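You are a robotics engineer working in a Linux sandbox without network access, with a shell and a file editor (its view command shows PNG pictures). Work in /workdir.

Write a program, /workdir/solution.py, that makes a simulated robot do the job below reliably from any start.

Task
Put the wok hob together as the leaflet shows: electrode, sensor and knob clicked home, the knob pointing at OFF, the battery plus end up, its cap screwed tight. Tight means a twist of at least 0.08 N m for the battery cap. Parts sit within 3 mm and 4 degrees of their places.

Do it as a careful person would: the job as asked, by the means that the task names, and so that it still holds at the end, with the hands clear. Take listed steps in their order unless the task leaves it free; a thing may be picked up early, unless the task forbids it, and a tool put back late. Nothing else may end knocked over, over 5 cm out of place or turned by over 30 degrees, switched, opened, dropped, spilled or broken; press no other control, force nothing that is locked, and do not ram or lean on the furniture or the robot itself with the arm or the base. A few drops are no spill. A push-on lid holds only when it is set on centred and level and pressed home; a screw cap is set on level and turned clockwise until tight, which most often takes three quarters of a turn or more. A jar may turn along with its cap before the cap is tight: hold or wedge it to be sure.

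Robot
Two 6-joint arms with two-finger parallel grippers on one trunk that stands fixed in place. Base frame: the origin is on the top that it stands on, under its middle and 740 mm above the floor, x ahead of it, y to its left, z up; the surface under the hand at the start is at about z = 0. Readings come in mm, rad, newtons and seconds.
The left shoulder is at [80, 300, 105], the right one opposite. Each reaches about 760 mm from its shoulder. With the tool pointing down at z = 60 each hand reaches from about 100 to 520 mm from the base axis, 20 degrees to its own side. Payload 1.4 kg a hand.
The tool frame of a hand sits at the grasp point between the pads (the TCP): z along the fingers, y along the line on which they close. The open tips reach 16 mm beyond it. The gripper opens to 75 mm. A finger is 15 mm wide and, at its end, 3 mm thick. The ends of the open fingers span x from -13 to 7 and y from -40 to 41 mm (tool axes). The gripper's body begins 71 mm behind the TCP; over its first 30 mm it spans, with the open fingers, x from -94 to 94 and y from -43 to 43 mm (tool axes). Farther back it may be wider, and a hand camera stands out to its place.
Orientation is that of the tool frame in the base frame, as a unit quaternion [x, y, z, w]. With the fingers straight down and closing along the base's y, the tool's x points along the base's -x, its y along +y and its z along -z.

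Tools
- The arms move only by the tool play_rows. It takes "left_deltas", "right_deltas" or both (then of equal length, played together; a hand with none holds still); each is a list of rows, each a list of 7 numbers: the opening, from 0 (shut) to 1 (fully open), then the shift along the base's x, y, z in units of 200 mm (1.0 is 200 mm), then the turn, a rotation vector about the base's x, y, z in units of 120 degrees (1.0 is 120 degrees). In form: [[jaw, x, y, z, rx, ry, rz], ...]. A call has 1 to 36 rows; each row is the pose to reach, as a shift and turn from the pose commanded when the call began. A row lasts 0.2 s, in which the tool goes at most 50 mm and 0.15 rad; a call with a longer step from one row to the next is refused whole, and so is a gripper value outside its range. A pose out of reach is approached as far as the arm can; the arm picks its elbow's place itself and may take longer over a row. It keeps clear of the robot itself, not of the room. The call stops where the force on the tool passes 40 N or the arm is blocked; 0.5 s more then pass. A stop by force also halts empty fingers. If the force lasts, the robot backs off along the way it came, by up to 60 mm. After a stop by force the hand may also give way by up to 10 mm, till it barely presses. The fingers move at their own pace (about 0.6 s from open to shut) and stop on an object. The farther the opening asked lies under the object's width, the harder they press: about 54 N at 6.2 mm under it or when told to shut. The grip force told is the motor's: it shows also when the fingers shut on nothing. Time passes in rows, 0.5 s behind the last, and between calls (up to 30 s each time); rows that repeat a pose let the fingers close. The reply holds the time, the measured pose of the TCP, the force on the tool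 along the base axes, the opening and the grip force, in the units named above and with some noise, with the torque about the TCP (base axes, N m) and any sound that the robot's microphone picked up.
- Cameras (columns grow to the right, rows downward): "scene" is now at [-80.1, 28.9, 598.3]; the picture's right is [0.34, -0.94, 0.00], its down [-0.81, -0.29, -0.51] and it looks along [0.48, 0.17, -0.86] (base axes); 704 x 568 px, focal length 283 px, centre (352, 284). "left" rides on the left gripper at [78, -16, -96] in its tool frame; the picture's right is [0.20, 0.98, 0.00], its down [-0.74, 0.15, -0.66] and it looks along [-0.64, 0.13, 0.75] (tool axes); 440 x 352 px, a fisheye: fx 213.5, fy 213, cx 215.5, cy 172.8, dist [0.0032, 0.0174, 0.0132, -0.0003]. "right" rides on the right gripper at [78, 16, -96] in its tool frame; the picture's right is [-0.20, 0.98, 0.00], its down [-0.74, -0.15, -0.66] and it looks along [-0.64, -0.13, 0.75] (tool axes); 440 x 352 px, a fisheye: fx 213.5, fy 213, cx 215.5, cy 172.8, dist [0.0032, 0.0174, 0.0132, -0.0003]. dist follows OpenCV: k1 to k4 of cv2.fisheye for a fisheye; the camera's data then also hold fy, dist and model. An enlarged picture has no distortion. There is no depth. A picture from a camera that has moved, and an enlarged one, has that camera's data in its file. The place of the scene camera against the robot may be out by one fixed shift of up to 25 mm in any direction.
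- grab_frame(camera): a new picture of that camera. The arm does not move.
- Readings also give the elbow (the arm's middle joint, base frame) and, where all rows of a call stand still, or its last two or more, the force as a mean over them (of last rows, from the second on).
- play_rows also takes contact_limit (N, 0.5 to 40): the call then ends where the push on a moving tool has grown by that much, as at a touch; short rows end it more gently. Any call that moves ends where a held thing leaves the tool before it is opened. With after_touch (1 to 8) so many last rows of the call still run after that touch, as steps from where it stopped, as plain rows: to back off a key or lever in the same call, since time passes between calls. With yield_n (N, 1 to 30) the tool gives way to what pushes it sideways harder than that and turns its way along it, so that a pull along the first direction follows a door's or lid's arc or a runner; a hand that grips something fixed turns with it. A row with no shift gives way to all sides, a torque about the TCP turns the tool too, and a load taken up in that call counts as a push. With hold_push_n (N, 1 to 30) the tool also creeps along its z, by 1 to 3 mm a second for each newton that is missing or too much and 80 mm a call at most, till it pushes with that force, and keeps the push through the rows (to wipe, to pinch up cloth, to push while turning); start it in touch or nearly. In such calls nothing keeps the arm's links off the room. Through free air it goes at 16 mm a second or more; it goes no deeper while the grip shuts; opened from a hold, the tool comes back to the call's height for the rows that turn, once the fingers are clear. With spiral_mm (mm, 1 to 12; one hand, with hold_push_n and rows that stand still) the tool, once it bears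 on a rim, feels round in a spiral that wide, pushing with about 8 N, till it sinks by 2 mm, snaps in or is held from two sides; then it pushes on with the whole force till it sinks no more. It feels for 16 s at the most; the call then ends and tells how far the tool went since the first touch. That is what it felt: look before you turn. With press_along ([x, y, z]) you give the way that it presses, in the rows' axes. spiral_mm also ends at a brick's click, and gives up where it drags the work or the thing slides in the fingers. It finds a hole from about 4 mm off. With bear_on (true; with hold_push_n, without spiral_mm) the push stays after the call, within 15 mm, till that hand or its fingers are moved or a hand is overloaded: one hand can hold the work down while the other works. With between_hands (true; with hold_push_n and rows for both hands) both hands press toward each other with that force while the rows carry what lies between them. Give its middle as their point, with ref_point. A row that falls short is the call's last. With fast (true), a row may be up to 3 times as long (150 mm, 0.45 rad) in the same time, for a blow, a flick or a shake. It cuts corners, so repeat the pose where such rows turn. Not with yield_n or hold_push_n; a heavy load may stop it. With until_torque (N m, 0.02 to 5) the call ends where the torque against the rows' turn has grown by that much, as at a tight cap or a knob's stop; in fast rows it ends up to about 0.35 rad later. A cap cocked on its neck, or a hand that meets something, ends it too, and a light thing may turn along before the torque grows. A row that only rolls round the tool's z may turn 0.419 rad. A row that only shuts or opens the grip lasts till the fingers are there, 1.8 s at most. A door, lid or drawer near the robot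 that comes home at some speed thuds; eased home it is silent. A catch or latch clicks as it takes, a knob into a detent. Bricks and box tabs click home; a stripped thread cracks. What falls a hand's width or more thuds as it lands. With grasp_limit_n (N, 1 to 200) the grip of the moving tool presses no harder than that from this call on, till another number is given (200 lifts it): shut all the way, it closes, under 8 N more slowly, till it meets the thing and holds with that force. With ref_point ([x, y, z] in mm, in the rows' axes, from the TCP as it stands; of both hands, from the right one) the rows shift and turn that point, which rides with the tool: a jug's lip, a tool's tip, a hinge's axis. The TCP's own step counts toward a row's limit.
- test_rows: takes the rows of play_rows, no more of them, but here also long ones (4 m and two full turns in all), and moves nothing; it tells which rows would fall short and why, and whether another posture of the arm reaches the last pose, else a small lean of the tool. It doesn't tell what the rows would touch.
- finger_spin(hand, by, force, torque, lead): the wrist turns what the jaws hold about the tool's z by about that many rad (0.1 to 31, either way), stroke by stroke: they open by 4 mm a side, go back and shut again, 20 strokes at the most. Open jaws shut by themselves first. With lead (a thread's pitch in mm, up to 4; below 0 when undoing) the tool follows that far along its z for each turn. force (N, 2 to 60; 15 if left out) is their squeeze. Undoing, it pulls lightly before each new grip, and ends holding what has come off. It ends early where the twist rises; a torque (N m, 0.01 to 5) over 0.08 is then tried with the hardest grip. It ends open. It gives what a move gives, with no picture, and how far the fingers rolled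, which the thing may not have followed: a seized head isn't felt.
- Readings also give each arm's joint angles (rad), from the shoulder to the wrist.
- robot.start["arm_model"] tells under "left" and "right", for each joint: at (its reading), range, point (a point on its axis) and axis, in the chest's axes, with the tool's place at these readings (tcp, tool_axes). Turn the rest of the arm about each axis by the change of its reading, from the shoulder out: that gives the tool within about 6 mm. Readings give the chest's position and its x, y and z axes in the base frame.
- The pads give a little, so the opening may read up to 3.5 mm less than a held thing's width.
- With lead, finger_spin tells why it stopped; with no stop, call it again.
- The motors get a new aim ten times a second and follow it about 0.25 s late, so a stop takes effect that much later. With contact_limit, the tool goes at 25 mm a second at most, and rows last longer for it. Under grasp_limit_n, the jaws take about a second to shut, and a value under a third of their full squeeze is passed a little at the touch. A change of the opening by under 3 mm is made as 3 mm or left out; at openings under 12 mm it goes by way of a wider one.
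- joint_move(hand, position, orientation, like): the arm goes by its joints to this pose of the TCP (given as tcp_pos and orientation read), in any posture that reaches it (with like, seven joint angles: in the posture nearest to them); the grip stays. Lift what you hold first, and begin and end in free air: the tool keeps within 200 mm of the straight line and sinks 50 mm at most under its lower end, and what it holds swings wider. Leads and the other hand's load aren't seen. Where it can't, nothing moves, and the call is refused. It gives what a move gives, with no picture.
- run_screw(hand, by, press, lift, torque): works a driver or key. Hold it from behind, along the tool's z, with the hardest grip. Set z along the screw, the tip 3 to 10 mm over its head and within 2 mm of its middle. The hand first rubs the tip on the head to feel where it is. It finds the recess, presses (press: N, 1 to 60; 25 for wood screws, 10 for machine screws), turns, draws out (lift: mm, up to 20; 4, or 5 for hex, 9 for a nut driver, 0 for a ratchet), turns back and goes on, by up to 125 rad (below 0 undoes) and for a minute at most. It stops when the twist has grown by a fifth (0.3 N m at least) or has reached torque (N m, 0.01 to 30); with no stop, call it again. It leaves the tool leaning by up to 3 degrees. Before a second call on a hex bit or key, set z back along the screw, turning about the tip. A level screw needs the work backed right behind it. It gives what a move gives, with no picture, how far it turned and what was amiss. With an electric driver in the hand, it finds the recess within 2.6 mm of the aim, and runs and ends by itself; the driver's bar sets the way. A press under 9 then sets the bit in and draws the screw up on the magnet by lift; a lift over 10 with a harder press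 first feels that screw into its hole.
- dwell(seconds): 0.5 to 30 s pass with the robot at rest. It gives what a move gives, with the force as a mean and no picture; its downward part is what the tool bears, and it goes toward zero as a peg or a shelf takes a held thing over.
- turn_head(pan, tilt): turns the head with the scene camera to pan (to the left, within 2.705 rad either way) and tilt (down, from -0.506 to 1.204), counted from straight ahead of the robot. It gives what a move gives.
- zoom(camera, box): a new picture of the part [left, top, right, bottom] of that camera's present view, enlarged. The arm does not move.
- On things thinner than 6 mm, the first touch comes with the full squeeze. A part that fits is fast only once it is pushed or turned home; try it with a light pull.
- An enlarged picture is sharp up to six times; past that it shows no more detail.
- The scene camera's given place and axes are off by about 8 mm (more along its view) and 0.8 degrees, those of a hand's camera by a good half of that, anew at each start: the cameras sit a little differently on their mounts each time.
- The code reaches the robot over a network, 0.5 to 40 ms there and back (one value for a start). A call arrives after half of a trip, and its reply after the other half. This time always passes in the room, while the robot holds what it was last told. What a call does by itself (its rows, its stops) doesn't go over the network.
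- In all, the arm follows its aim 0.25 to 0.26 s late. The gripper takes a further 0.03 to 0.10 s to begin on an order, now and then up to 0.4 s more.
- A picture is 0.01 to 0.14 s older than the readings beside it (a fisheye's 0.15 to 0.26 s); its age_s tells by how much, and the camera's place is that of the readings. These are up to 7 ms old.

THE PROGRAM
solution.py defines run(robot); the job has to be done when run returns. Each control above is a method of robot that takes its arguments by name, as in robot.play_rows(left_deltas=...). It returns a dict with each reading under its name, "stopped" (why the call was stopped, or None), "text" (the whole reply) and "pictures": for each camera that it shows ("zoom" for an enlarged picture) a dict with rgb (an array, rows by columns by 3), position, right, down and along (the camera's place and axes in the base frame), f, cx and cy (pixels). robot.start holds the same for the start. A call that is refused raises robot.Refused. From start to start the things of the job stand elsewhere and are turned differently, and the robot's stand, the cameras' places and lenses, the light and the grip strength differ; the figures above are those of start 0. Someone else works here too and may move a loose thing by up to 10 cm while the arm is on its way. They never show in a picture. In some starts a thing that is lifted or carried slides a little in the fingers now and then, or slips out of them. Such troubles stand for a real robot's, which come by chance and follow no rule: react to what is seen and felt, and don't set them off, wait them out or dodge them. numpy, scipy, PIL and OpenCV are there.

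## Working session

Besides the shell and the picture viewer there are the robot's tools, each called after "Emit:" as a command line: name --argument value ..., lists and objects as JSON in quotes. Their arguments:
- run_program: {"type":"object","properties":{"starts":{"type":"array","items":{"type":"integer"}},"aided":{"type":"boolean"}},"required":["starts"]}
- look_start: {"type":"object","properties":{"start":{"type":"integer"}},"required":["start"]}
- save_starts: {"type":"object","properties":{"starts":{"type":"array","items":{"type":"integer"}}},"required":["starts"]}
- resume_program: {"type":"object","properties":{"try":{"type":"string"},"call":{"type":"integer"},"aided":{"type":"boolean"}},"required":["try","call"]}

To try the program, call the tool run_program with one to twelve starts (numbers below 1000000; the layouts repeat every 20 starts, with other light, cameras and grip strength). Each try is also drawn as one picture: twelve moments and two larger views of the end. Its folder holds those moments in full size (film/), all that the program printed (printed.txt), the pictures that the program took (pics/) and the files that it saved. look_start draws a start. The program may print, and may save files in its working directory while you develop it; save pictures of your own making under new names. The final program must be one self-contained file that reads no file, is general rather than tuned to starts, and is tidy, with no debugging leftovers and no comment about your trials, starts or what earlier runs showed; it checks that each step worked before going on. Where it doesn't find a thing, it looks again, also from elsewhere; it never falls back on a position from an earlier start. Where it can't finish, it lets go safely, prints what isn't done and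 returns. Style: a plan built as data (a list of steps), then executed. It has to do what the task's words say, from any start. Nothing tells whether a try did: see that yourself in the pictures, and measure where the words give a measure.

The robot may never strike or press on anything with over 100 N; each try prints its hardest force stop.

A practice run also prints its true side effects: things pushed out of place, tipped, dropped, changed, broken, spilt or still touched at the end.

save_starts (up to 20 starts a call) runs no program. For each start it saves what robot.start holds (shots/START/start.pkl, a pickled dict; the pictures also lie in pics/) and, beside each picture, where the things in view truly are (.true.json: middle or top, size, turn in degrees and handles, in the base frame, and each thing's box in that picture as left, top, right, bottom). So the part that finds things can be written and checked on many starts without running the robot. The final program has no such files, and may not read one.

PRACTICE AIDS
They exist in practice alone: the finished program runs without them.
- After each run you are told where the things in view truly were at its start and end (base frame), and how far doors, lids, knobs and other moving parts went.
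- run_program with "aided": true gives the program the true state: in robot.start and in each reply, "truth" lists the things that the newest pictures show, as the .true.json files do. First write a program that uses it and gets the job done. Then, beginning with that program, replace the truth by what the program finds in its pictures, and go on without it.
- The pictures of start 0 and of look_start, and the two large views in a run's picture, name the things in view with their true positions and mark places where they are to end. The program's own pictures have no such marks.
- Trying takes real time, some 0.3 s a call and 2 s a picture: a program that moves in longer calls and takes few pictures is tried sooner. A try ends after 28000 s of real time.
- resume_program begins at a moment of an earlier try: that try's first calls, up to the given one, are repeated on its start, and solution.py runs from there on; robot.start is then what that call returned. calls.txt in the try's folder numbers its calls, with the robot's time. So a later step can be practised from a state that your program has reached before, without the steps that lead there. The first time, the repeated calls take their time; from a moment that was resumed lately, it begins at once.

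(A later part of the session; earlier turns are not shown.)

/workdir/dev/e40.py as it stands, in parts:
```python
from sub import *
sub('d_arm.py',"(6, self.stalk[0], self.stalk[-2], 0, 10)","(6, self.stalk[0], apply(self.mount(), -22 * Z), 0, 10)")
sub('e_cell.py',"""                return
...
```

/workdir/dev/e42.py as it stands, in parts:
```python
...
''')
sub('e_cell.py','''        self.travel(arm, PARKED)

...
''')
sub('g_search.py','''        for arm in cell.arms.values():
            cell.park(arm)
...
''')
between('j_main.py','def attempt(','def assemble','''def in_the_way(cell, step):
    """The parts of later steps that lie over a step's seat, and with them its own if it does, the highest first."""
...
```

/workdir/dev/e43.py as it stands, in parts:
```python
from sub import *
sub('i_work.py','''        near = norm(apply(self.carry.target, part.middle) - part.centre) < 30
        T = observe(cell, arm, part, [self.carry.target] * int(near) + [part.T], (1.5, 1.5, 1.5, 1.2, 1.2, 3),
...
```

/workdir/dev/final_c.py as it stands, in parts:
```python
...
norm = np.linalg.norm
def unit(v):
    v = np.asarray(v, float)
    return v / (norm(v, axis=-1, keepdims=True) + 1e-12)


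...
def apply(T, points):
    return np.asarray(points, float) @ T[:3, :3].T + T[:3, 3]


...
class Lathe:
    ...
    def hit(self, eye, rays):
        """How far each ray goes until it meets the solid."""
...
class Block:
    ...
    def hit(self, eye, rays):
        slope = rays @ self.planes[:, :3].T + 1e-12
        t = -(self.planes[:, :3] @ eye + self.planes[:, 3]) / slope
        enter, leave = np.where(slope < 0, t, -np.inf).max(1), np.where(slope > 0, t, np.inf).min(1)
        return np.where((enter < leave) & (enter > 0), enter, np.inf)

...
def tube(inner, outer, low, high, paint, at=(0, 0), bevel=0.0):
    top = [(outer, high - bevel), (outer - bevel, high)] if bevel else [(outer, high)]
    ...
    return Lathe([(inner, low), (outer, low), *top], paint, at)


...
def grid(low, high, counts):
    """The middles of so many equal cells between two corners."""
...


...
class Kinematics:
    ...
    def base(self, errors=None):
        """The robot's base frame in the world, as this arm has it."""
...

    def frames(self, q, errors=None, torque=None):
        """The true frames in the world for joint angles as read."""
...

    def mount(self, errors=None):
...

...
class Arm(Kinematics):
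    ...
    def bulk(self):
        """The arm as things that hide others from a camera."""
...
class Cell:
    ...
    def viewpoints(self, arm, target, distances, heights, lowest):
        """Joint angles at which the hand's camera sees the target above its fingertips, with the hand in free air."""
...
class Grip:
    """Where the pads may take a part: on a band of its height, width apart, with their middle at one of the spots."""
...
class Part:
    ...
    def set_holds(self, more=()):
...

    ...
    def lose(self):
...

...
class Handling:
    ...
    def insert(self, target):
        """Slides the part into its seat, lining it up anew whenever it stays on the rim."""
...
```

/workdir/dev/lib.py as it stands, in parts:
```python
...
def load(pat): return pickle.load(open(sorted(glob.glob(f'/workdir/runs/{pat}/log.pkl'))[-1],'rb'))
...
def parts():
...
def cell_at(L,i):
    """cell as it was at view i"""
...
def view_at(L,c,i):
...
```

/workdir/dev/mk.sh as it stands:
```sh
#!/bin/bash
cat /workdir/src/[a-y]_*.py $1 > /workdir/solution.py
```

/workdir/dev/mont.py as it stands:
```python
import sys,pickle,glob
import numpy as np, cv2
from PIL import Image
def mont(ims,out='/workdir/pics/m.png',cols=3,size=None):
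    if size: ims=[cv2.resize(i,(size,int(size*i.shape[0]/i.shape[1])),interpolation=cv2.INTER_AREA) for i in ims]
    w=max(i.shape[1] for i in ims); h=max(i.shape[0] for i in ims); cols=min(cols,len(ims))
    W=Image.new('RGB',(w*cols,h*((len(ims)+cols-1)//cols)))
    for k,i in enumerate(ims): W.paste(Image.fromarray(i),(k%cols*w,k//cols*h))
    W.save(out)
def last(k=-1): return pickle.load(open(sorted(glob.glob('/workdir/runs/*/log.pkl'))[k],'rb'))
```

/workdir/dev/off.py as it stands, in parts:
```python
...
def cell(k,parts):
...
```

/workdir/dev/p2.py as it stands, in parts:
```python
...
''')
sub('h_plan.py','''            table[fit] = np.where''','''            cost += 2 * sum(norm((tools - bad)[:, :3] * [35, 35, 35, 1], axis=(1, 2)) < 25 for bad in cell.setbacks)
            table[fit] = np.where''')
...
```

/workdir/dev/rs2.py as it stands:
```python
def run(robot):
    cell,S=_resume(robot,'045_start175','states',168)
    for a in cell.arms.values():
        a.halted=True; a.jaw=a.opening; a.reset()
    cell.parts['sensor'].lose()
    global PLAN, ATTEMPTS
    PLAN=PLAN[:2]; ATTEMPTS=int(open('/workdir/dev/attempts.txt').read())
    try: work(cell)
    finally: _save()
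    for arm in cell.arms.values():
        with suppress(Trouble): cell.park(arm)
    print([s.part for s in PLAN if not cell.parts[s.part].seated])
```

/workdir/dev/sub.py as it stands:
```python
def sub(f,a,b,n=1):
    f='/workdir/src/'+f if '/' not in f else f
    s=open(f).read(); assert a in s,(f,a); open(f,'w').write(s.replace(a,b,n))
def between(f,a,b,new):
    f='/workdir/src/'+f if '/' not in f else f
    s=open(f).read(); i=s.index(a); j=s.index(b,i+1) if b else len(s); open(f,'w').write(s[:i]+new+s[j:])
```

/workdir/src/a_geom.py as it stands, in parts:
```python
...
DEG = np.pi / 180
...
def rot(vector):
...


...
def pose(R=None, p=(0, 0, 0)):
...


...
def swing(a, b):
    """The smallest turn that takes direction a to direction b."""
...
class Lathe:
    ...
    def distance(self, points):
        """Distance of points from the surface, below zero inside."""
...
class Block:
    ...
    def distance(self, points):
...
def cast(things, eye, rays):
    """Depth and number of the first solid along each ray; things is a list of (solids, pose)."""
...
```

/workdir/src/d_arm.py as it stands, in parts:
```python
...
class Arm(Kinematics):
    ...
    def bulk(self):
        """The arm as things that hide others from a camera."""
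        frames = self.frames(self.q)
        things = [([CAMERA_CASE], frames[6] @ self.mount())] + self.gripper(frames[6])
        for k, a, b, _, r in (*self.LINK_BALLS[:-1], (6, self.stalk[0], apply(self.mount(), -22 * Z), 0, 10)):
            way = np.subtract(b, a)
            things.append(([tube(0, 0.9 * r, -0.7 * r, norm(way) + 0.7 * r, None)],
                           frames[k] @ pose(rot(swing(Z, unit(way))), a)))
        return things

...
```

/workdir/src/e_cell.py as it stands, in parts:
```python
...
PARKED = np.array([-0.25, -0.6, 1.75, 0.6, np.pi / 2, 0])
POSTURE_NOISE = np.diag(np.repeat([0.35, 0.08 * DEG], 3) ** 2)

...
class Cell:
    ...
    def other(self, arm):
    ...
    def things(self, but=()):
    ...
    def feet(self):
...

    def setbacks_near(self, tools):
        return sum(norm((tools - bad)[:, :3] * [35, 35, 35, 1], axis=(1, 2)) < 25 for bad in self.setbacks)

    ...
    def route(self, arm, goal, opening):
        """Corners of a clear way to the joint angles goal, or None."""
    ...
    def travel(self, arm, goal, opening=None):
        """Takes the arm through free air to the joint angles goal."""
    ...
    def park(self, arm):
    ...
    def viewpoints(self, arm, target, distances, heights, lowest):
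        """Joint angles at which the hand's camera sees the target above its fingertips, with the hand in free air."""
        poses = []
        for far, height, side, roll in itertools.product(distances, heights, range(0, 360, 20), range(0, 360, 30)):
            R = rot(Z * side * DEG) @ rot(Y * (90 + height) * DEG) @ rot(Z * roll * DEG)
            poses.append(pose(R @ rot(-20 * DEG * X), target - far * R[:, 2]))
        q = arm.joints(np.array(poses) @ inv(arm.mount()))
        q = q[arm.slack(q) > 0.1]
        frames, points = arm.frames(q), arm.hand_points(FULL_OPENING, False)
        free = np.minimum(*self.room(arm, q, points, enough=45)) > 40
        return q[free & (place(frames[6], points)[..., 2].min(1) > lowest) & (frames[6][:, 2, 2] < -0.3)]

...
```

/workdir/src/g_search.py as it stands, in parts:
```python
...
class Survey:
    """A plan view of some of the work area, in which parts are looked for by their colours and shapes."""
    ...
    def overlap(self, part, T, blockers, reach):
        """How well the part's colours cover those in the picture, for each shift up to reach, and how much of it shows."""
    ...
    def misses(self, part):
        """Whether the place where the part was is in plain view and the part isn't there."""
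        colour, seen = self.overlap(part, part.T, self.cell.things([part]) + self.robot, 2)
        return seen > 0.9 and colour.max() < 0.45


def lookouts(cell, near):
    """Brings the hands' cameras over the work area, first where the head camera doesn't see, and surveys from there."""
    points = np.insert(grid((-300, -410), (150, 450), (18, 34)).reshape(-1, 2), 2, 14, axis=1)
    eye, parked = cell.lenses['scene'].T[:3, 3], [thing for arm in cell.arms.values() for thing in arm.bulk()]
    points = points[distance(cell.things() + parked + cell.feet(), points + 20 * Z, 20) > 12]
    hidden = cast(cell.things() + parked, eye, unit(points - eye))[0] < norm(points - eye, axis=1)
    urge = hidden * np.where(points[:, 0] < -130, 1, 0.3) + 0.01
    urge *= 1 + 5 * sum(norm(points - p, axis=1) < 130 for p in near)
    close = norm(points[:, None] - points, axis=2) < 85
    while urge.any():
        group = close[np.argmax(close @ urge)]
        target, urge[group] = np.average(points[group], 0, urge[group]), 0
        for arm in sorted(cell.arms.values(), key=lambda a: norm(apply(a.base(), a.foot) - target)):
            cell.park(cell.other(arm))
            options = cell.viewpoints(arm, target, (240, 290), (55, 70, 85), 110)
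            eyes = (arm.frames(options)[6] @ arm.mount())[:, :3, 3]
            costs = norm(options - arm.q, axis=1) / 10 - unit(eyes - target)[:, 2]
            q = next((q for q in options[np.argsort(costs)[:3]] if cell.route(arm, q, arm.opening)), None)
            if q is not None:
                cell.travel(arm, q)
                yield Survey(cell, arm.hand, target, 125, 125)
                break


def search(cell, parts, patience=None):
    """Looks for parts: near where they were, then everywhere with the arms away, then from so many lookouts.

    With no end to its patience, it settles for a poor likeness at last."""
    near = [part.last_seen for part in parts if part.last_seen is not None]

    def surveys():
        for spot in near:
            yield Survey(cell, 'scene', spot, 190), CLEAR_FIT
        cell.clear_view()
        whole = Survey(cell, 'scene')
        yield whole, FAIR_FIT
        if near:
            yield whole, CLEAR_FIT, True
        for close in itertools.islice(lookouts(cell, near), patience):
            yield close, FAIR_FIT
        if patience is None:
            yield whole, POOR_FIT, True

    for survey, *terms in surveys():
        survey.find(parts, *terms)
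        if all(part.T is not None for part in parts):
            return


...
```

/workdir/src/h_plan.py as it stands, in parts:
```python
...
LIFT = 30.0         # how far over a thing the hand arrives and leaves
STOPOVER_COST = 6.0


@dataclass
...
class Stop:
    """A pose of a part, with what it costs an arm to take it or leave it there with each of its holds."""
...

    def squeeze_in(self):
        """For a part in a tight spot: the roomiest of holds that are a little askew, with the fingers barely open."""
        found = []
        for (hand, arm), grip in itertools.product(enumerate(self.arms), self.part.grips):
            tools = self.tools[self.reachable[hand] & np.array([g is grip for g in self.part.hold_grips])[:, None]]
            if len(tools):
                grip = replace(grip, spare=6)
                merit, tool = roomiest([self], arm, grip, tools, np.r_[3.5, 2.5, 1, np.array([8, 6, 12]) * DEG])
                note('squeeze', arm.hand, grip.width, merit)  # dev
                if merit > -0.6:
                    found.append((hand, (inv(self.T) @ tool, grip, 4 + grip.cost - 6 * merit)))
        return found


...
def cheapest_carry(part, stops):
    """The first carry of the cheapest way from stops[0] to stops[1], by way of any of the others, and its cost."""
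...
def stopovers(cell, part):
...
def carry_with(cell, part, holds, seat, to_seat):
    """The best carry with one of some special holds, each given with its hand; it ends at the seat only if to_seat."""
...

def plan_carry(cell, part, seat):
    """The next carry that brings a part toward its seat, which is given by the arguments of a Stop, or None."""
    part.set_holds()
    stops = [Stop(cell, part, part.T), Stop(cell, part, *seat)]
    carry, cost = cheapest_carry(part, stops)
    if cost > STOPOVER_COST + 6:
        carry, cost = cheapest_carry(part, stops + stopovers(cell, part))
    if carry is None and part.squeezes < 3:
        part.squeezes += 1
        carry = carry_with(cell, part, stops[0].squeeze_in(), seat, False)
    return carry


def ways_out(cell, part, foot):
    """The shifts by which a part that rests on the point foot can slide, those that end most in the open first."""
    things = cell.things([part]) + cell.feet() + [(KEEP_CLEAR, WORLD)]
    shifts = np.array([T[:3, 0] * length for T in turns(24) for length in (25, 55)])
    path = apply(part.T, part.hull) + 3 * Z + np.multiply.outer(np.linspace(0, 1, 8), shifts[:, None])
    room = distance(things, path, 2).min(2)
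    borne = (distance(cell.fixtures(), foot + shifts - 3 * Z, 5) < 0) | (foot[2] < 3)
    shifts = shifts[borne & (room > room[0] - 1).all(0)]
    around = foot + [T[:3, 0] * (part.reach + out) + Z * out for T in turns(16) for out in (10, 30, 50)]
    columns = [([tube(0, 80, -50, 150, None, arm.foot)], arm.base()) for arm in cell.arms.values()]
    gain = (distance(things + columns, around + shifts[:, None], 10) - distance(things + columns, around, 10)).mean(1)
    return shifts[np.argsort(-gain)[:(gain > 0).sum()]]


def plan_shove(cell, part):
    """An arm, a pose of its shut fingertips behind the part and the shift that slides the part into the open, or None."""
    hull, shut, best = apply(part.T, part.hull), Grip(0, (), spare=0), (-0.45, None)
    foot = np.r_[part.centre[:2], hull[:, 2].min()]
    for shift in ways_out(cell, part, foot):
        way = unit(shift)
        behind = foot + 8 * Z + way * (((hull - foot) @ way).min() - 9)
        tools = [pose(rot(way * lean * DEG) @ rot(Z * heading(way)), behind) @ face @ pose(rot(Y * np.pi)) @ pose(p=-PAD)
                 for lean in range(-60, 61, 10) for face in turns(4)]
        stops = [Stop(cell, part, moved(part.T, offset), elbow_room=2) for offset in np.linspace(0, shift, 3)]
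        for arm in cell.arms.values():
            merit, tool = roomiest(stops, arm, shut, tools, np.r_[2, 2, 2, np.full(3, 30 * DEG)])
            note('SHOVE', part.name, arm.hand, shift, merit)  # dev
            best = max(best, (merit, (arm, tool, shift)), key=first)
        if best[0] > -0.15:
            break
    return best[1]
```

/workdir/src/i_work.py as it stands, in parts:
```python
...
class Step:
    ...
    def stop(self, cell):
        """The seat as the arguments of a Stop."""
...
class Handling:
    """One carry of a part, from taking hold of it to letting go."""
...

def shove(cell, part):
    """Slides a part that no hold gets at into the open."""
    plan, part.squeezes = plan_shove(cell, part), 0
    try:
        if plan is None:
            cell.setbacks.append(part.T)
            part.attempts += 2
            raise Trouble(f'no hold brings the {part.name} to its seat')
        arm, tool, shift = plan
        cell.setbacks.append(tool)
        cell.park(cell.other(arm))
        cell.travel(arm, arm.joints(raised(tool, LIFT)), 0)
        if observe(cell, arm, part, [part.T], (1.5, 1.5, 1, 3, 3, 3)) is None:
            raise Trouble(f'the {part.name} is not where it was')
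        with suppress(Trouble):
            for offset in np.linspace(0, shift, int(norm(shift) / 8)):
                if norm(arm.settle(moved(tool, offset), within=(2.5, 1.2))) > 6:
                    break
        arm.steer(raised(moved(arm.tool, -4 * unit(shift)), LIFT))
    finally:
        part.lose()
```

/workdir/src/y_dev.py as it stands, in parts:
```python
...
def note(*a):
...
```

View /workdir/pics/m.png

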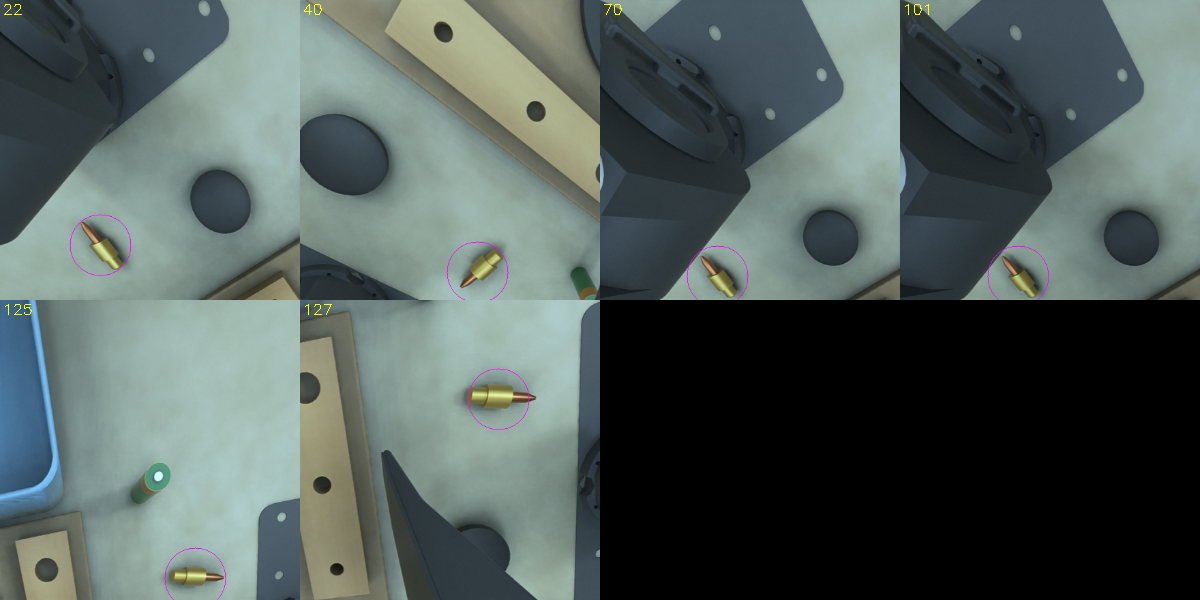

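```bash
cd /workdir/dev; python - <<'E'
from lib import *
L=load('046_start175')
c=cell_at(L,17)
for target in [(-250,-380,14),(-230,-340,14),(-260,400,14),(-250,330,14),(-280,-400,14),(-285,0,14),(-285,-150,14),(-285,180,14),(130,0,14),(140,-390,14),(140,430,14)]:
    target=np.array(target,float)
    for arm in sorted(c.arms.values(), key=lambda a: norm(apply(a.base(), a.foot) - target))[:1]:
        out=unit((target-apply(arm.base(),arm.foot))*[1,1,0])
        print(target,arm.hand,[len(c.viewpoints(arm,target+out*s,(240, 290), (55, 70, 85), 110)) for s in (0,40,80,120)])
E
grep -n "def stitch" -A22 ../src/c_vision.py
```

```text
[-250. -380.   14.] right [0, 0, 10, 18]
[-230. -340.   14.] right [0, 0, 2, 7]
[-260.  400.   14.] left [0, 0, 3, 39]
[-250.  330.   14.] left [0, 0, 0, 15]
[-280. -400.   14.] right [0, 0, 12, 31]
[-285.    0.   14.] right [34, 41, 34, 33]
[-285. -150.   14.] right [0, 3, 16, 33]
[-285.  180.   14.] left [0, 5, 33, 53]
[130.   0.  14.] right [13, 6, 2, 0]
[ 140. -390.   14.] right [9, 6, 0, 0]
[140. 430.  14.] left [51, 30, 11, 0]
55:def stitch(views, low, high, scale=2.0):
56-    """One view straight down, at scale pixels a mm from corner low to corner high, made of views from one place."""
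57-    eye = views[0].T[:3, 3]
58-    width, height = (np.subtract(high, low)[::-1] * scale).astype(int)
59-    cx, cy = (high - eye[:2])[::-1] * scale
60-    picture = dict(rgb=np.zeros((height, width, 3), np.float32), f=scale * eye[2], cx=cx, cy=cy,
61-                   right=-Y, down=-X, along=-Z, position=eye)
62-    blank, best = View(picture, None), np.zeros((height, width), np.float32)
63-    for view in views:
64-        marks = np.float32([(3, 3), (5, 3), (5, 5), (3, 5)] * view.size / 8)
65-        warp = cv2.getPerspectiveTransform(marks, np.float32(blank.pixels(eye + 100 * view.rays(marks))))
66-        inland = np.float32(np.minimum.outer(*(np.bartlett(n) for n in view.size[::-1])))
67-        inland, rgb = (cv2.warpPerspective(image, warp, (width, height)) for image in (inland, view.rgb))
68-        better = inland > best
69-        picture['rgb'][better], best[better] = rgb[better], inland[better]
70-    return View(picture, views[0].camera)
71-
72-
73-def grid(low, high, counts):
74-    """The middles of so many equal cells between two corners."""
75-    return np.stack(np.meshgrid(*(np.linspace(a, b, 2 * n + 1)[1::2] for a, b, n in zip(low, high, counts))), -1)
76-
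77-
```

```bash
cd /workdir/dev; python - <<'E'
from sub import *
sub('e_cell.py','''    def setbacks_near(self, tools):''','''    def turrets(self):
        """The room in which the arms' shoulders swing."""
        return [([tube(0, 80, -50, 150, None, arm.foot)], arm.base()) for arm in self.arms.values()]

    def setbacks_near(self, tools):''')
sub('h_plan.py','''    columns = [([tube(0, 80, -50, 150, None, arm.foot)], arm.base()) for arm in cell.arms.values()]
    gain = (distance(things + columns, around + shifts[:, None], 10) - distance(things + columns, around, 10)).mean(1)
''','''    things += cell.turrets()
    gain = (distance(things, around + shifts[:, None], 10) - distance(things, around, 10)).mean(1)
''')
sub('g_search.py','''self.overlap(part, part.T, self.cell.things([part]) + self.robot, 2)''','''self.overlap(part, part.T, self.cell.things([part]) + self.robot + self.cell.turrets(), 2)''')
between('g_search.py','def lookouts(cell, near):','def search(','''def vantage(cell, arm, target):
    """Joint angles, with a clear way to them, at which the hand's camera looks down on a target; None if there are none.

    Close to the arm's foot the camera can only be aimed beyond the target, and sees it off to one side."""
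    outward = unit((target - apply(arm.base(), arm.foot)) * [1, 1, 0])
    options = np.vstack([cell.viewpoints(arm, target + outward * by, (240, 290), (55, 70, 85), 110) for by in (0, 80, 130)])
    cameras = arm.frames(options)[6] @ arm.mount()
    rays = unit(target - cameras[:, :3, 3])
    astray = norm(rays - cameras[:, :3, :3] @ rot(OVER_FINGERS) @ Z, axis=1)
    costs = norm(options - arm.q, axis=1) / 10 + rays[:, 2] + astray
    return next((q for q in options[np.argsort(costs)[:3]] if cell.route(arm, q, arm.opening)), None)


def lookouts(cell, near):
    """Brings the hands' cameras over the work area, first where the head camera doesn't see, and surveys from there."""
    points = np.insert(grid((-300, -410), (150, 450), (18, 34)).reshape(-1, 2), 2, 14, axis=1)
    eye, parked = cell.lenses['scene'].T[:3, 3], [thing for arm in cell.arms.values() for thing in arm.bulk()]
    points = points[distance(cell.things() + parked + cell.feet(), points + 20 * Z, 20) > 12]
    hidden = cast(cell.things() + parked + cell.turrets(), eye, unit(points - eye))[0] < norm(points - eye, axis=1)
    urge = hidden * np.where(points[:, 0] < -130, 1, 0.3) + 0.01
    urge *= 1 + 5 * sum(norm(points - p, axis=1) < 130 for p in near)
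    close = norm(points[:, None] - points, axis=2) < 85
    while urge.any():
        group = close[np.argmax(close @ urge)]
        target, urge[group] = np.average(points[group], 0, urge[group]), 0
        for arm in sorted(cell.arms.values(), key=lambda a: norm(apply(a.base(), a.foot) - target)):
            cell.park(cell.other(arm))
            q = vantage(cell, arm, target)
            note('LOOKOUT', arm.hand, target, q is not None)  # dev
            if q is not None:
                cell.travel(arm, q)
                yield Survey(cell, arm.hand, target, 125, 125)
                break


''')
sub('e_cell.py','''poses.append(pose(R @ rot(-20 * DEG * X), target - far * R[:, 2]))''','''poses.append(pose(R @ rot(-OVER_FINGERS), target - far * R[:, 2]))''')
sub('e_cell.py','''POSTURE_NOISE = np.diag''','''OVER_FINGERS = 20 * DEG * X     # the turn from a hand camera's axis to where its view is free
POSTURE_NOISE = np.diag''')

sub('h_plan.py','''    def squeeze_in(self):
        """For a part in a tight spot: the roomiest of holds that are a little askew, with the fingers barely open."""''','''    def squeeze_in(self, least):
        """For a part in a tight spot: the roomiest of holds that are a little askew, with the fingers barely open."""''')
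sub('h_plan.py','if merit > -0.6:','if merit > least:')
sub('h_plan.py','''STOPOVER_COST = 6.0
''','''STOPOVER_COST = 6.0
SNUG, CRAMPED = -0.12, -0.5     # measures of room, as Stop.ease gives them
''')
between('h_plan.py','def plan_carry(cell, part, seat):','def ways_out','''def plan_squeeze(cell, part, seat, least):
    """The carry that gets a part out of a tight spot with at least so much room, or None."""
    part.set_holds()
    part.squeezes += 1
    return carry_with(cell, part, Stop(cell, part, part.T).squeeze_in(least), seat, False)


def plan_carry(cell, part, seat):
    """The next carry that brings a part toward its seat, which is given by the arguments of a Stop, or None."""
    part.set_holds()
    stops = [Stop(cell, part, part.T), Stop(cell, part, *seat)]
    carry, cost = cheapest_carry(part, stops)
    if cost > STOPOVER_COST + 6:
        carry, cost = cheapest_carry(part, stops + stopovers(cell, part))
    return plan_squeeze(cell, part, seat, SNUG) if carry is None and part.squeezes < 3 else carry


''')
E
grep -n "tube(" ../src/h_plan.py; grep -n "def unit" -A4 ../src/a_geom.py; grep -n "class Lathe" -A14 ../src/a_geom.py; ls *.py | tr '\n' ' '; grep -l plan_shove *.py
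```

```text
20:def unit(v):
21-    v = np.asarray(v, float)
22-    return v / (norm(v, axis=-1, keepdims=True) + 1e-12)
23-
24-
100:class Lathe:
101-    """A solid of revolution about an upright axis, given by its outline of (radius, height) corners."""
102-
103-    def __init__(self, outline, paint, at=(0, 0)):
104-        self.outline, self.paint = np.array(outline, float), paint
105-        self.at = np.array([at[0], at[1], 0.0])
106-        (self.r0, self.z0), (self.r1, self.z1) = self.outline.T, np.roll(self.outline, -1, 0).T
107-        self.flat = np.abs(self.z1 - self.z0) < 1e-6
108-        self.wall = ~self.flat & (self.r0 + self.r1 > 0)
109-        faces = unit(np.stack([self.z1 - self.z0, self.r0 - self.r1], 1))
110-        self.rims = [(r, z, np.array(pair)) for (r, z), *pair in zip(self.outline, faces, np.roll(faces, 1, 0)) if r]
111-        self.centre = self.at + Z * (self.z0.min() + self.z0.max()) / 2
112-        self.reach = np.hypot(self.r0.max(), np.ptp(self.z0) / 2)
113-
114-    def edges(self, eye, count):
a1.py a3.py armfit.py bt.py calls.py chk.py cs.py cs2.py cs3.py d28.py e1.py e10.py e11.py e12.py e13.py e2.py e3.py e4.py e40.py e41.py e42.py e43.py e5.py e6.py e7.py e8.py e9.py ed.py f1.py f10.py f11.py f2.py f3.py f4.py f5.py f6.py f7.py f8.py f9.py final_a.py final_b.py final_c.py fl.py hl.py hobfit.py kin0.py lib.py lv.py mont.py nr.py off.py p1.py p2.py partfit.py pl.py pm.py q1.py q2.py q3.py q4.py q5.py q6.py q7.py q8.py re1.py re2.py refit.py rs.py rs2.py rt.py s1.py s2.py sh.py sh2.py side.py sub.py t1.py t10.py t11.py t12.py t13.py t14.py t175.py t2.py t20.py t3.py t4.py t5.py t6.py t7.py t8.py t9.py ed.py
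f6.py
final_b.py
final_c.py
t175.py
```

```bash
cd /workdir/dev; python - <<'E'
from sub import *
between('h_plan.py','def plan_squeeze(','def plan_carry(','''def plan_squeeze(cell, part, seat, least):
    """The carry that gets a part out of a tight spot with at least so much room; None after three such tries."""
    part.set_holds()
    holds = Stop(cell, part, part.T).squeeze_in(least) if part.squeezes < 3 else []
    part.squeezes += bool(holds)
    return carry_with(cell, part, holds, seat, False) if holds else None


''')
sub('h_plan.py','return plan_squeeze(cell, part, seat, SNUG) if carry is None and part.squeezes < 3 else carry','return carry or plan_squeeze(cell, part, seat, SNUG)')
sub('h_plan.py','''    """An arm, a pose of its shut fingertips behind the part and the shift that slides the part into the open, or None."""
    hull, shut, best = apply(part.T, part.hull), Grip(0, (), spare=0), (-0.45, None)''','''    """How much room there is to slide a part into the open, and with which arm, pose of the shut fingers and shift."""
    hull, shut, best = apply(part.T, part.hull), Grip(0, (), spare=0), (CRAMPED, None)''')
sub('h_plan.py','''        if best[0] > -0.15:
            break
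    return best[1]''','''        if best[0] > SNUG:
            break
    return best''')
sub('i_work.py','''def shove(cell, part):
    """Slides a part that no hold gets at into the open."""
    plan, part.squeezes = plan_shove(cell, part), 0
    try:''','''def shove(cell, part, plan):
    """Slides a part that no hold gets at into the open."""
    part.squeezes = 0
    try:''')
sub('i_work.py','''    finally:
        part.lose()

''','''    finally:
        part.lose()


def dislodge(cell, step):
    """Gets a step's part out of a tight spot: by a shove if there is room for one, or else with a cramped hold."""
    part = cell.parts[step.part]
    room, plan = plan_shove(cell, part)
    carry = room < SNUG and plan_squeeze(cell, part, step.stop(cell), CRAMPED)
    if carry:
        Handling(cell, step, carry).run()
    else:
        shove(cell, part, plan)

''')
sub('j_main.py','shove(cell, part)','dislodge(cell, step)')
E
cat f6.py; tail -50 ../src/i_work.py | head -48; echo 8 > attempts.txt; ./mk.sh rs2.py
```

```text
from lib import *
import sys,lib
out=[]; lib.note=lambda *a: out.append(a)
for run,i,name,T in pickle.load(open(sys.argv[1],'rb')):
    L=load(run); c=cell_at(L,i); p=c.parts[name]; p.T=T; st=[x for x in PLAN if x.part==name][0]
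    txt=f'{run} {name} {p.centre.round()} feet {[round(norm((apply(a.base(),a.foot)-p.centre)[:2])) for a in c.arms.values()]}'
    if plan_carry(c,p,st.stop(c)): print(txt,'DIRECT',out[-1][2:],p.squeezes,[round(o[-1],2) for o in out[-5:] if o[0]=='squeeze'],flush=True); continue
    for k in range(4):
        t=time.time(); pl=plan_shove(c,p)
        if pl is None: txt+=' NOSHOVE'; break
        arm,tool,shift=pl; txt+=f' | {out[-1][2:]} z{tool[:3,2].round(2)} {time.time()-t:.0f}s route {c.route(arm,arm.joints(raised(tool,LIFT)),75) is not None}'
        p.T=moved(p.T,shift*0.9); p.squeezes=0
        if plan_carry(c,p,st.stop(c)): txt+=f' OK {out[-1][2]:.1f} sq{p.squeezes}'; break
    print(txt,flush=True)
        note('PUT', part.name, T is not None and self.step.offset(cell, T), _true(part.name))  # dev


def set_aside(cell, part):
    """Takes a part off the hob to a free spot; tells whether there was a way to do so."""
    part.attempts += 1
    for x, y, z in (apply(inv(cell.hob), spot) for spot in free_spots(cell, part)):
        step = Step(part.name, (x, y), height=z, depth=7, rise=LIFT)
        carry = plan_carry(cell, part, step.stop(cell))
        if carry:
            part.seated = False
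            Handling(cell, step, carry).run()
            return True
    return False


def shove(cell, part, plan):
    """Slides a part that no hold gets at into the open."""
    part.squeezes = 0
    try:
        if plan is None:
            cell.setbacks.append(part.T)
            part.attempts += 2
            raise Trouble(f'no hold brings the {part.name} to its seat')
        arm, tool, shift = plan
        cell.setbacks.append(tool)
        cell.park(cell.other(arm))
        cell.travel(arm, arm.joints(raised(tool, LIFT)), 0)
        if observe(cell, arm, part, [part.T], (1.5, 1.5, 1, 3, 3, 3)) is None:
            raise Trouble(f'the {part.name} is not where it was')
        with suppress(Trouble):
            for offset in np.linspace(0, shift, int(norm(shift) / 8)):
                if norm(arm.settle(moved(tool, offset), within=(2.5, 1.2))) > 6:
                    break
        arm.steer(raised(moved(arm.tool, -4 * unit(shift)), LIFT))
    finally:
        part.lose()


def dislodge(cell, step):
    """Gets a step's part out of a tight spot: by a shove if there is room for one, or else with a cramped hold."""
    part = cell.parts[step.part]
    room, plan = plan_shove(cell, part)
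    carry = room < SNUG and plan_squeeze(cell, part, step.stop(cell), CRAMPED)
    if carry:
        Handling(cell, step, carry).run()
    else:
        shove(cell, part, plan)
```

Emit:
resume_program --try "044_start175" --call 165

```text
start 175: the program ran to its end; ended at 404 s after 194 calls; force stops 0; side effects: none; picture: runs/047_start175/film.png
truly, at the start (base frame, mm): burner head middle [464.0, -225.0, 32.0], turned -90.0 degrees; flame ring middle [464.0, -358.0, 19.0], turned -90.0 degrees; ring cover middle [336.0, -358.0, 19.0], turned -90.0 degrees; inner flame crown middle [187.0, -177.0, 11.0], turned 70.0 degrees; inner flame cover middle [161.0, -264.0, 8.0], turned -31.0 degrees; wok stand middle [433.0, 282.0, 49.0], turned -94.0 degrees; knob collar middle [280.0, 255.0, 17.0], turned 120.0 degrees; spark electrode middle [278.0, -269.0, 18.0], turned -178.0 degrees; flame sensor middle [201.0, -331.0, 7.0], turned 62.0 degrees; hob knob middle [163.0, 184.0, 13.0], turned 14.0 degrees; battery cap middle [224.0, 340.0, 25.0], turned -103.0 degrees; wok hob leaflet middle [641.0, -255.0, 133.0], turned -90.0 degrees; checked tea towel middle [405.0, 520.0, 21.0], its own corners [[261.0, 520.0, 1.0], [417.0, 456.0, 1.0], [503.0, 584.0, 1.0], [368.0, 563.0, 4.0]], 22% lying open; orange t-shirt middle [368.0, -528.0, 36.0], its own corners (two of the hem, then the upper outer ends) [[372.0, -607.0, 5.0], [364.0, -535.0, 5.0], [466.0, -479.0, 5.0], [291.0, -583.0, 5.0]], the middle of its top edge [391.0, -444.0, 9.0], 21% lying open; gas rail leaflet middle [641.0, 215.0, 133.0], turned -90.0 degrees; washing basket middle [377.0, -531.0, 40.0], turned 0.0 degrees
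truly, at the end (base frame, mm): burner head middle [464.0, -225.0, 32.0], turned -90.0 degrees; flame ring middle [464.0, -358.0, 19.0], turned -90.0 degrees; ring cover middle [336.0, -358.0, 19.0], turned -90.0 degrees; inner flame crown middle [187.0, -177.0, 11.0], turned 70.0 degrees; inner flame cover middle [161.0, -264.0, 8.0], turned -31.0 degrees; wok stand middle [433.0, 282.0, 49.0], turned -94.0 degrees; knob collar middle [280.0, 255.0, 17.0], turned 120.0 degrees; hob battery middle [174.0, -424.0, 25.0], turned -30.0 degrees; spark electrode middle [361.0, 24.0, 97.0], turned 62.0 degrees; flame sensor middle [361.0, -64.0, 98.0], turned 172.0 degrees; hob knob middle [163.0, 184.0, 13.0], turned 14.0 degrees; battery cap middle [224.0, 340.0, 25.0], turned -103.0 degrees; orange t-shirt middle [368.0, -528.0, 36.0], its own corners (two of the hem, then the upper outer ends) [[372.0, -607.0, 5.0], [364.0, -535.0, 5.0], [466.0, -479.0, 5.0], [291.0, -583.0, 5.0]], the middle of its top edge [391.0, -444.0, 9.0], 21% lying open; checked tea towel middle [405.0, 520.0, 21.0], its own corners [[261.0, 520.0, 1.0], [417.0, 456.0, 1.0], [503.0, 584.0, 1.0], [368.0, 563.0, 4.0]], 22% lying open; washing basket middle [377.0, -531.0, 40.0], turned 0.0 degrees
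[]
```

```bash
cd /workdir; cp dev/final_c.py solution.py; grep -vE ' settle | h |  F ' runs/047_start175/notes.txt | cut -c1-200
```

```text
[4s c1 v0] STATE
[5s c2 v1] HOB 0.99 [ 0.05 -0.87  0.   -0.   -0.   -0.1 ]
[43s c23 v22] LOOKOUT right [-245.41 -336.33   14.  ] True
[60s c27 v25] found sensor 0 0.83 [-229.51 -342.61    6.52] 90.12 true None
[64s c27 v25] squeeze left 13 -1.92
[65s c27 v25] squeeze right 13 -0.93
[66s c27 v25] squeeze right 37 -0.17
[66s c27 v25] SHOVE sensor left [ -0. -55.   0.] -9.01
[67s c27 v25] SHOVE sensor right [ -0. -55.   0.] 0.78
[79s c30 v27] measure sensor [25, 26] 0.42 [83.  6.] [161.  43.] x [ 0.97 -0.38  0.91] [2.16 9.6  3.95] cam [-1.4  -0.04  0.27]
[79s c30 v27] measure sensor [25, 26] 0.74 [141.   7.] [156.  35.] x [ 0.27 -0.14 -0.05] [0.15 0.68 0.5 ] cam [-0.09  0.28 -0.34]
[79s c30 v27] measure sensor [25, 26] 0.16 [26. 10.] [151.2  59.6] x [ 1.31  0.01 -0.18] [ 0.18  0.71 -6.99] cam [-0.24  1.17  0.33]
[96s c53 v27] STATE
[97s c54 v28] HOB 0.99 [ 0.06 -0.85  0.   -0.   -0.   -0.1 ]
[140s c76 v49] LOOKOUT right [-245.41 -336.33   14.  ] True
[154s c80 v52] found sensor 0 0.94 [-240.41 -405.64    6.54] 90.17 true None
[158s c80 v52] sensor cost 16.40 [('R', 30, 37, 3.1, [-50.0, -182.0, 18.0]), ('R', 68, 13, 1.2, '')]
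[163s c83 v54] measure sensor [52, 53] 0.70 [130.   3.] [151.  30.] x [-0.38  0.22  0.83] [ 0.02  0.1  -0.05] cam [ 0.47 -0.08  0.85]
[163s c83 v54] measure sensor [52, 53] 0.70 [130.   3.] [151.  30.] x [0.62 0.56 0.73] [ 0.02  0.11 -0.05] cam [0.4  0.01 0.72]
[163s c83 v54] measure sensor [52, 53] 0.22 [39.  3.] [151.  31.] x [-0.18  0.78  0.73] [0.29 1.49 2.65] cam [ 1.48 -0.42  0.48]
[163s c83 v54] true None [-240.79 -405.41    7.36]
[167s c89 v54] grip 35.80 52.20 [0.6, -0.3, 1.3]
[171s c92 v56] measure sensor [54, 55] 0.70 [138.   7.] [142.   57.2] x [-0.22  0.17  0.24] [ 0.14  0.75 -0.28] cam [-0.14 -0.44  0.13]
[171s c92 v56] measure sensor [54, 55] 0.70 [137.   4.] [141.   52.6] x [ 0.63 -0.39  0.85] [ 0.14  0.73 -0.35] cam [ 0.76  0.15 -0.12]
[171s c92 v56] measure sensor [54, 55] 0.69 [135.   9.] [141.   59.2] x [-0.37 -0.21  0.2 ] [ 0.14  0.73 -0.27] cam [-0.23 -0.47 -0.  ]
[171s c92 v56] measure sensor [54, 55] 0.70 [137.   4.] [141.   51.6] x [0.52 0.28 0.61] [ 0.13  0.68 -0.31] cam [0.56 0.12 0.12]
[171s c92 v56] measure sensor [54, 55] 0.69 [137.   3.] [142.  52.] x [ 0.68 -0.73  0.49] [ 0.13  0.71 -0.33] cam [ 0.62 -0.63 -0.75]
[172s c92 v56] measure sensor [54, 55] 0.16 [25.  7.] [142.8  49.2] x [ 0.39 -0.53 -0.14] [-1.   -5.05 -5.33] cam [ 1.44  0.67 -0.78]
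[172s c92 v56] measure sensor [54, 55] 0.70 [135.   5.] [141.   50.2] x [-0.06  0.23 -0.38] [ 0.1   0.55 -0.33] cam [ 1.69  1.08 -0.46]
[172s c92 v56] measure sensor [54, 55] 0.69 [136.   8.] [141.   59.2] x [-0.75  0.46 -0.16] [ 0.15  0.78 -0.28] cam [-0.2  -0.43  0.15]
[172s c92 v56] measure sensor [54, 55] 0.70 [135.   5.] [141.   50.2] x [ 0.41  0.4  -0.78] [ 0.11  0.58 -0.34] cam [ 1.58  0.64 -0.79]
[172s c92 v56] measure sensor [54, 55] 0.18 [30.  6.] [141.   50.6] x [-0.37  1.17  0.7 ] [0.32 1.66 0.91] cam [ 0.59 -1.25  0.08]
[172s c92 v56] measure sensor [54, 55] 0.69 [138.   3.] [142.   54.6] x [-0.21  0.48 -0.34] [ 0.14  0.76 -0.33] cam [ 0.1  -0.69 -0.27]
[172s c92 v56] measure sensor [54, 55] 0.14 [21.  6.] [143.8  48.2] x [ 0.78 -0.75 -0.06] [-1.25 -6.12 -5.21] cam [ 1.18  0.75 -0.74]
[172s c92 v56] true None [-241.69 -405.37   38.7 ] 89.07
[185s c98 v59] measure sensor [56, 57, 58] 0.77 [103.  40.  33.] [142.  44.  36.] x [-0.71  0.12  0.04] [ 0.49 -0.01  0.1 ] cam [-0.   -0.24 -0.4 ]
[185s c98 v59] true None [ -49.39 -199.9    34.94] 90.03
[197s c111 v62] measure sensor [59, 60, 61] 0.33 [49. 21. 18.] [151.   66.4  40. ] x [ 1.2  -0.4  -0.64] [-0.16  0.   -1.3 ] cam [-0.04 -0.49 -0.04]
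[197s c111 v62] measure sensor [59, 60, 61] 0.35 [54. 21. 18.] [151.   66.4  41. ] x [ 1.1  -0.39 -0.62] [-0.21  0.   -1.13] cam [-0.04 -0.48 -0.04]
[198s c111 v62] measure sensor [59, 60, 61] 0.87 [139.  64.  28.] [151.  67.  39.] x [ 1.82 -0.05 -1.75] [-0.12 -0.    0.23] cam [ 0.04 -0.5   0.  ]
[198s c111 v62] PUT sensor [160.18 -78.51  89.88   0.  ] None
[198s c111 v62] STATE
[199s c112 v63] HOB 0.99 [ 0.05 -0.87  0.   -0.   -0.   -0.1 ]
[202s c114 v65] sensor cost 3.98 [('R', 68, 13, 0.9, '')]
[207s c118 v68] measure sensor [65, 66, 67] 0.93 [143.  67.  39.] [148.4  67.   43. ] x [ 0.09  0.13 -0.04] [ 0.03  0.   -0.  ] cam [-1.18 -0.75 -0.54]
[207s c118 v68] true None [ -45.83 -200.2    18.95]
[216s c128 v68] grip 11.50 53.10 [-0.9, 1.5, 0.6]
[220s c132 v71] measure sensor [68, 69, 70] 0.89 [114.  31.  38.] [127.4  31.8  39. ] x [ 0.67 -0.74 -0.1 ] [ 0.27  0.   -0.8 ] cam [-0.87 -0.02 -0.44]
[220s c132 v71] true None [ -44.2  -200.32   51.2 ] 90.19
[236s c139 v74] measure sensor [71, 72, 73] 0.90 [91. 46. 35.] [100.   47.4  36. ] x [ 1.11 -0.66  0.48] [-0.06 -0.45 -0.  ] cam [-0.37  0.8  -0.56]
[236s c139 v74] true None [-10.07 -45.89 117.51] 0.58
[247s c152 v77] measure sensor [74, 75, 76] 0.90 [102.  47.  32.] [106.   51.8  36. ] x [-0.47  0.39 -0.28] [ 0.08  0.2  -0.  ] cam [-0.3   0.43 -0.29]
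[247s c152 v77] true None [-11.19 -43.23 109.42] 0.15
[251s c156 v80] measure sensor [77, 78, 79] 0.90 [103.  48.  32.] [108.   50.8  36. ] x [-0.71  0.68  0.01] [ 0.06 -0.09  0.  ] cam [0.18 0.11 0.29]
[251s c156 v80] true None [-11.37 -43.31 109.33] 0.06
[259s c165 v83] measure sensor [80, 81, 82] 0.91 [101.  49.  34.] [106.  52.  36.] x [-0.17  0.43 -0.16] [-0.05  0.02  0.  ] cam [ 0.28 -0.12  0.51]
[259s c165 v83] true None [-11.15 -43.86 109.95] 0.10
[294s c182 v83]    > play_rows None ['heard: snap']
[307s c190 v86] measure sensor [83, 84, 85] 0.93 [116.  41.  37.] [120.4  43.6  37. ] x [ 0.   -0.04  0.04] [ 0.21 -0.05  0.  ] cam [-0.38 -0.24 -0.08]
[307s c190 v86] PUT sensor [0.04 0.04 0.21 0.  ] None
[307s c190 v86] STATE
[308s c191 v87] HOB 1.00 [ 0.05 -0.86  0.   -0.   -0.   -0.1 ]
[310s c193 v89] wall in calls 245.58 cpu 64.67
```

```bash
cd /workdir/dev; cp -r ../src ../src_bak12; cat > bk.py <<'E'
from lib import *
ims=[]
for run,ids in (('046_start175',(43,50,51,49)),('047_start175',(26,53,55,1,2))):
    L=load(run)
    for i in ids:
        c=cell_at(L,i); v=view_at(L,c,i)
        px=grid((0,0),v.size,v.size//2); hit=cast(v.robot,v.T[:3,3],v.rays(px.reshape(-1,2)))[1].reshape(px.shape[:2])>=0
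        im=cv2.resize(v.rgb.astype(np.uint8),hit.shape[::-1],interpolation=cv2.INTER_AREA); im=(255*(im/255)**.7).astype(np.uint8)
        im[hit&~cv2.erode(hit.astype(np.uint8),np.ones((3,3))).astype(bool)]=(255,0,255); ims.append(im)
mont(ims,cols=3)
E
python bk.py
```

```text
(no output)
```

View /workdir/pics/m.png

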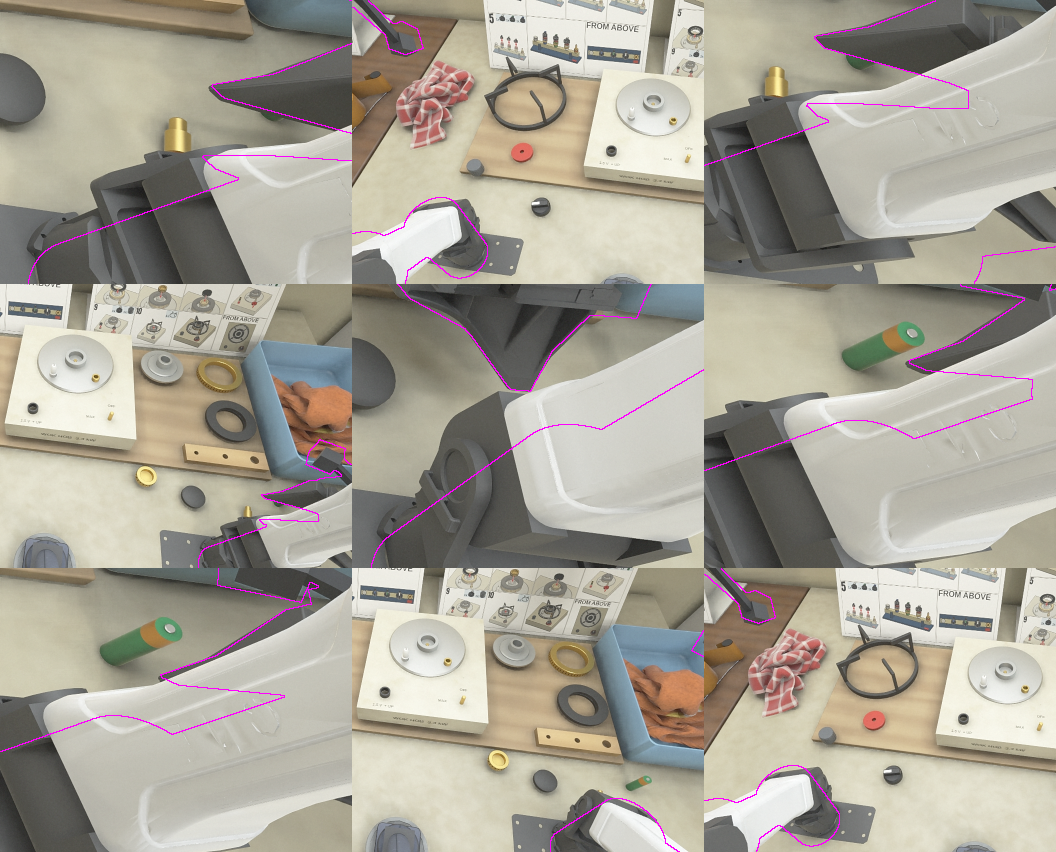

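```bash
cd /workdir/dev; python - <<'E'
from sub import *
sub('d_arm.py','''        for k, a, b, _, r in (*self.LINK_BALLS[:-1], (6, self.stalk[0], apply(self.mount(), -22 * Z), 0, 10)):''','''        shoulder, stalk = (1, 10 * Z, 100 * Z, 0, 52), (6, self.stalk[0], apply(self.mount(), -22 * Z), 0, 10)
        for k, a, b, _, r in (*self.LINK_BALLS[:-1], shoulder, stalk):''')
E
python bk.py; cat f5.py; ls *.pkl
```

```text
import glob,re,numpy as np
for f in sorted(glob.glob('/workdir/runs/*/notes.txt')):
    t=open(f).read().split('\n')
    for i,l in enumerate(t):
        if '> play_rows' in l and 'left the tool' in l:
            g=[j for j in range(i) if '] grip ' in t[j]]
            if not g: continue
            cn=lambda s:int(re.search(r' c(\d+)',s)[1])
            nm=[x for x in t[:i] if ' cost ' in x][-1].split('] ',1)[1]
            aft=[x.split('] ',1)[1][:70] for x in t[i:i+40] if ' PUT ' in x or ' found ' in x][:2]
            print(f.split('/')[3],nm[:60],'calls after grip',cn(l)-cn(t[g[-1]]),re.search(r'row \d+',l)[0],aft)
bias.pkl
cols.pkl
fails1.pkl
fails2.pkl
hob.pkl
obs.pkl
```

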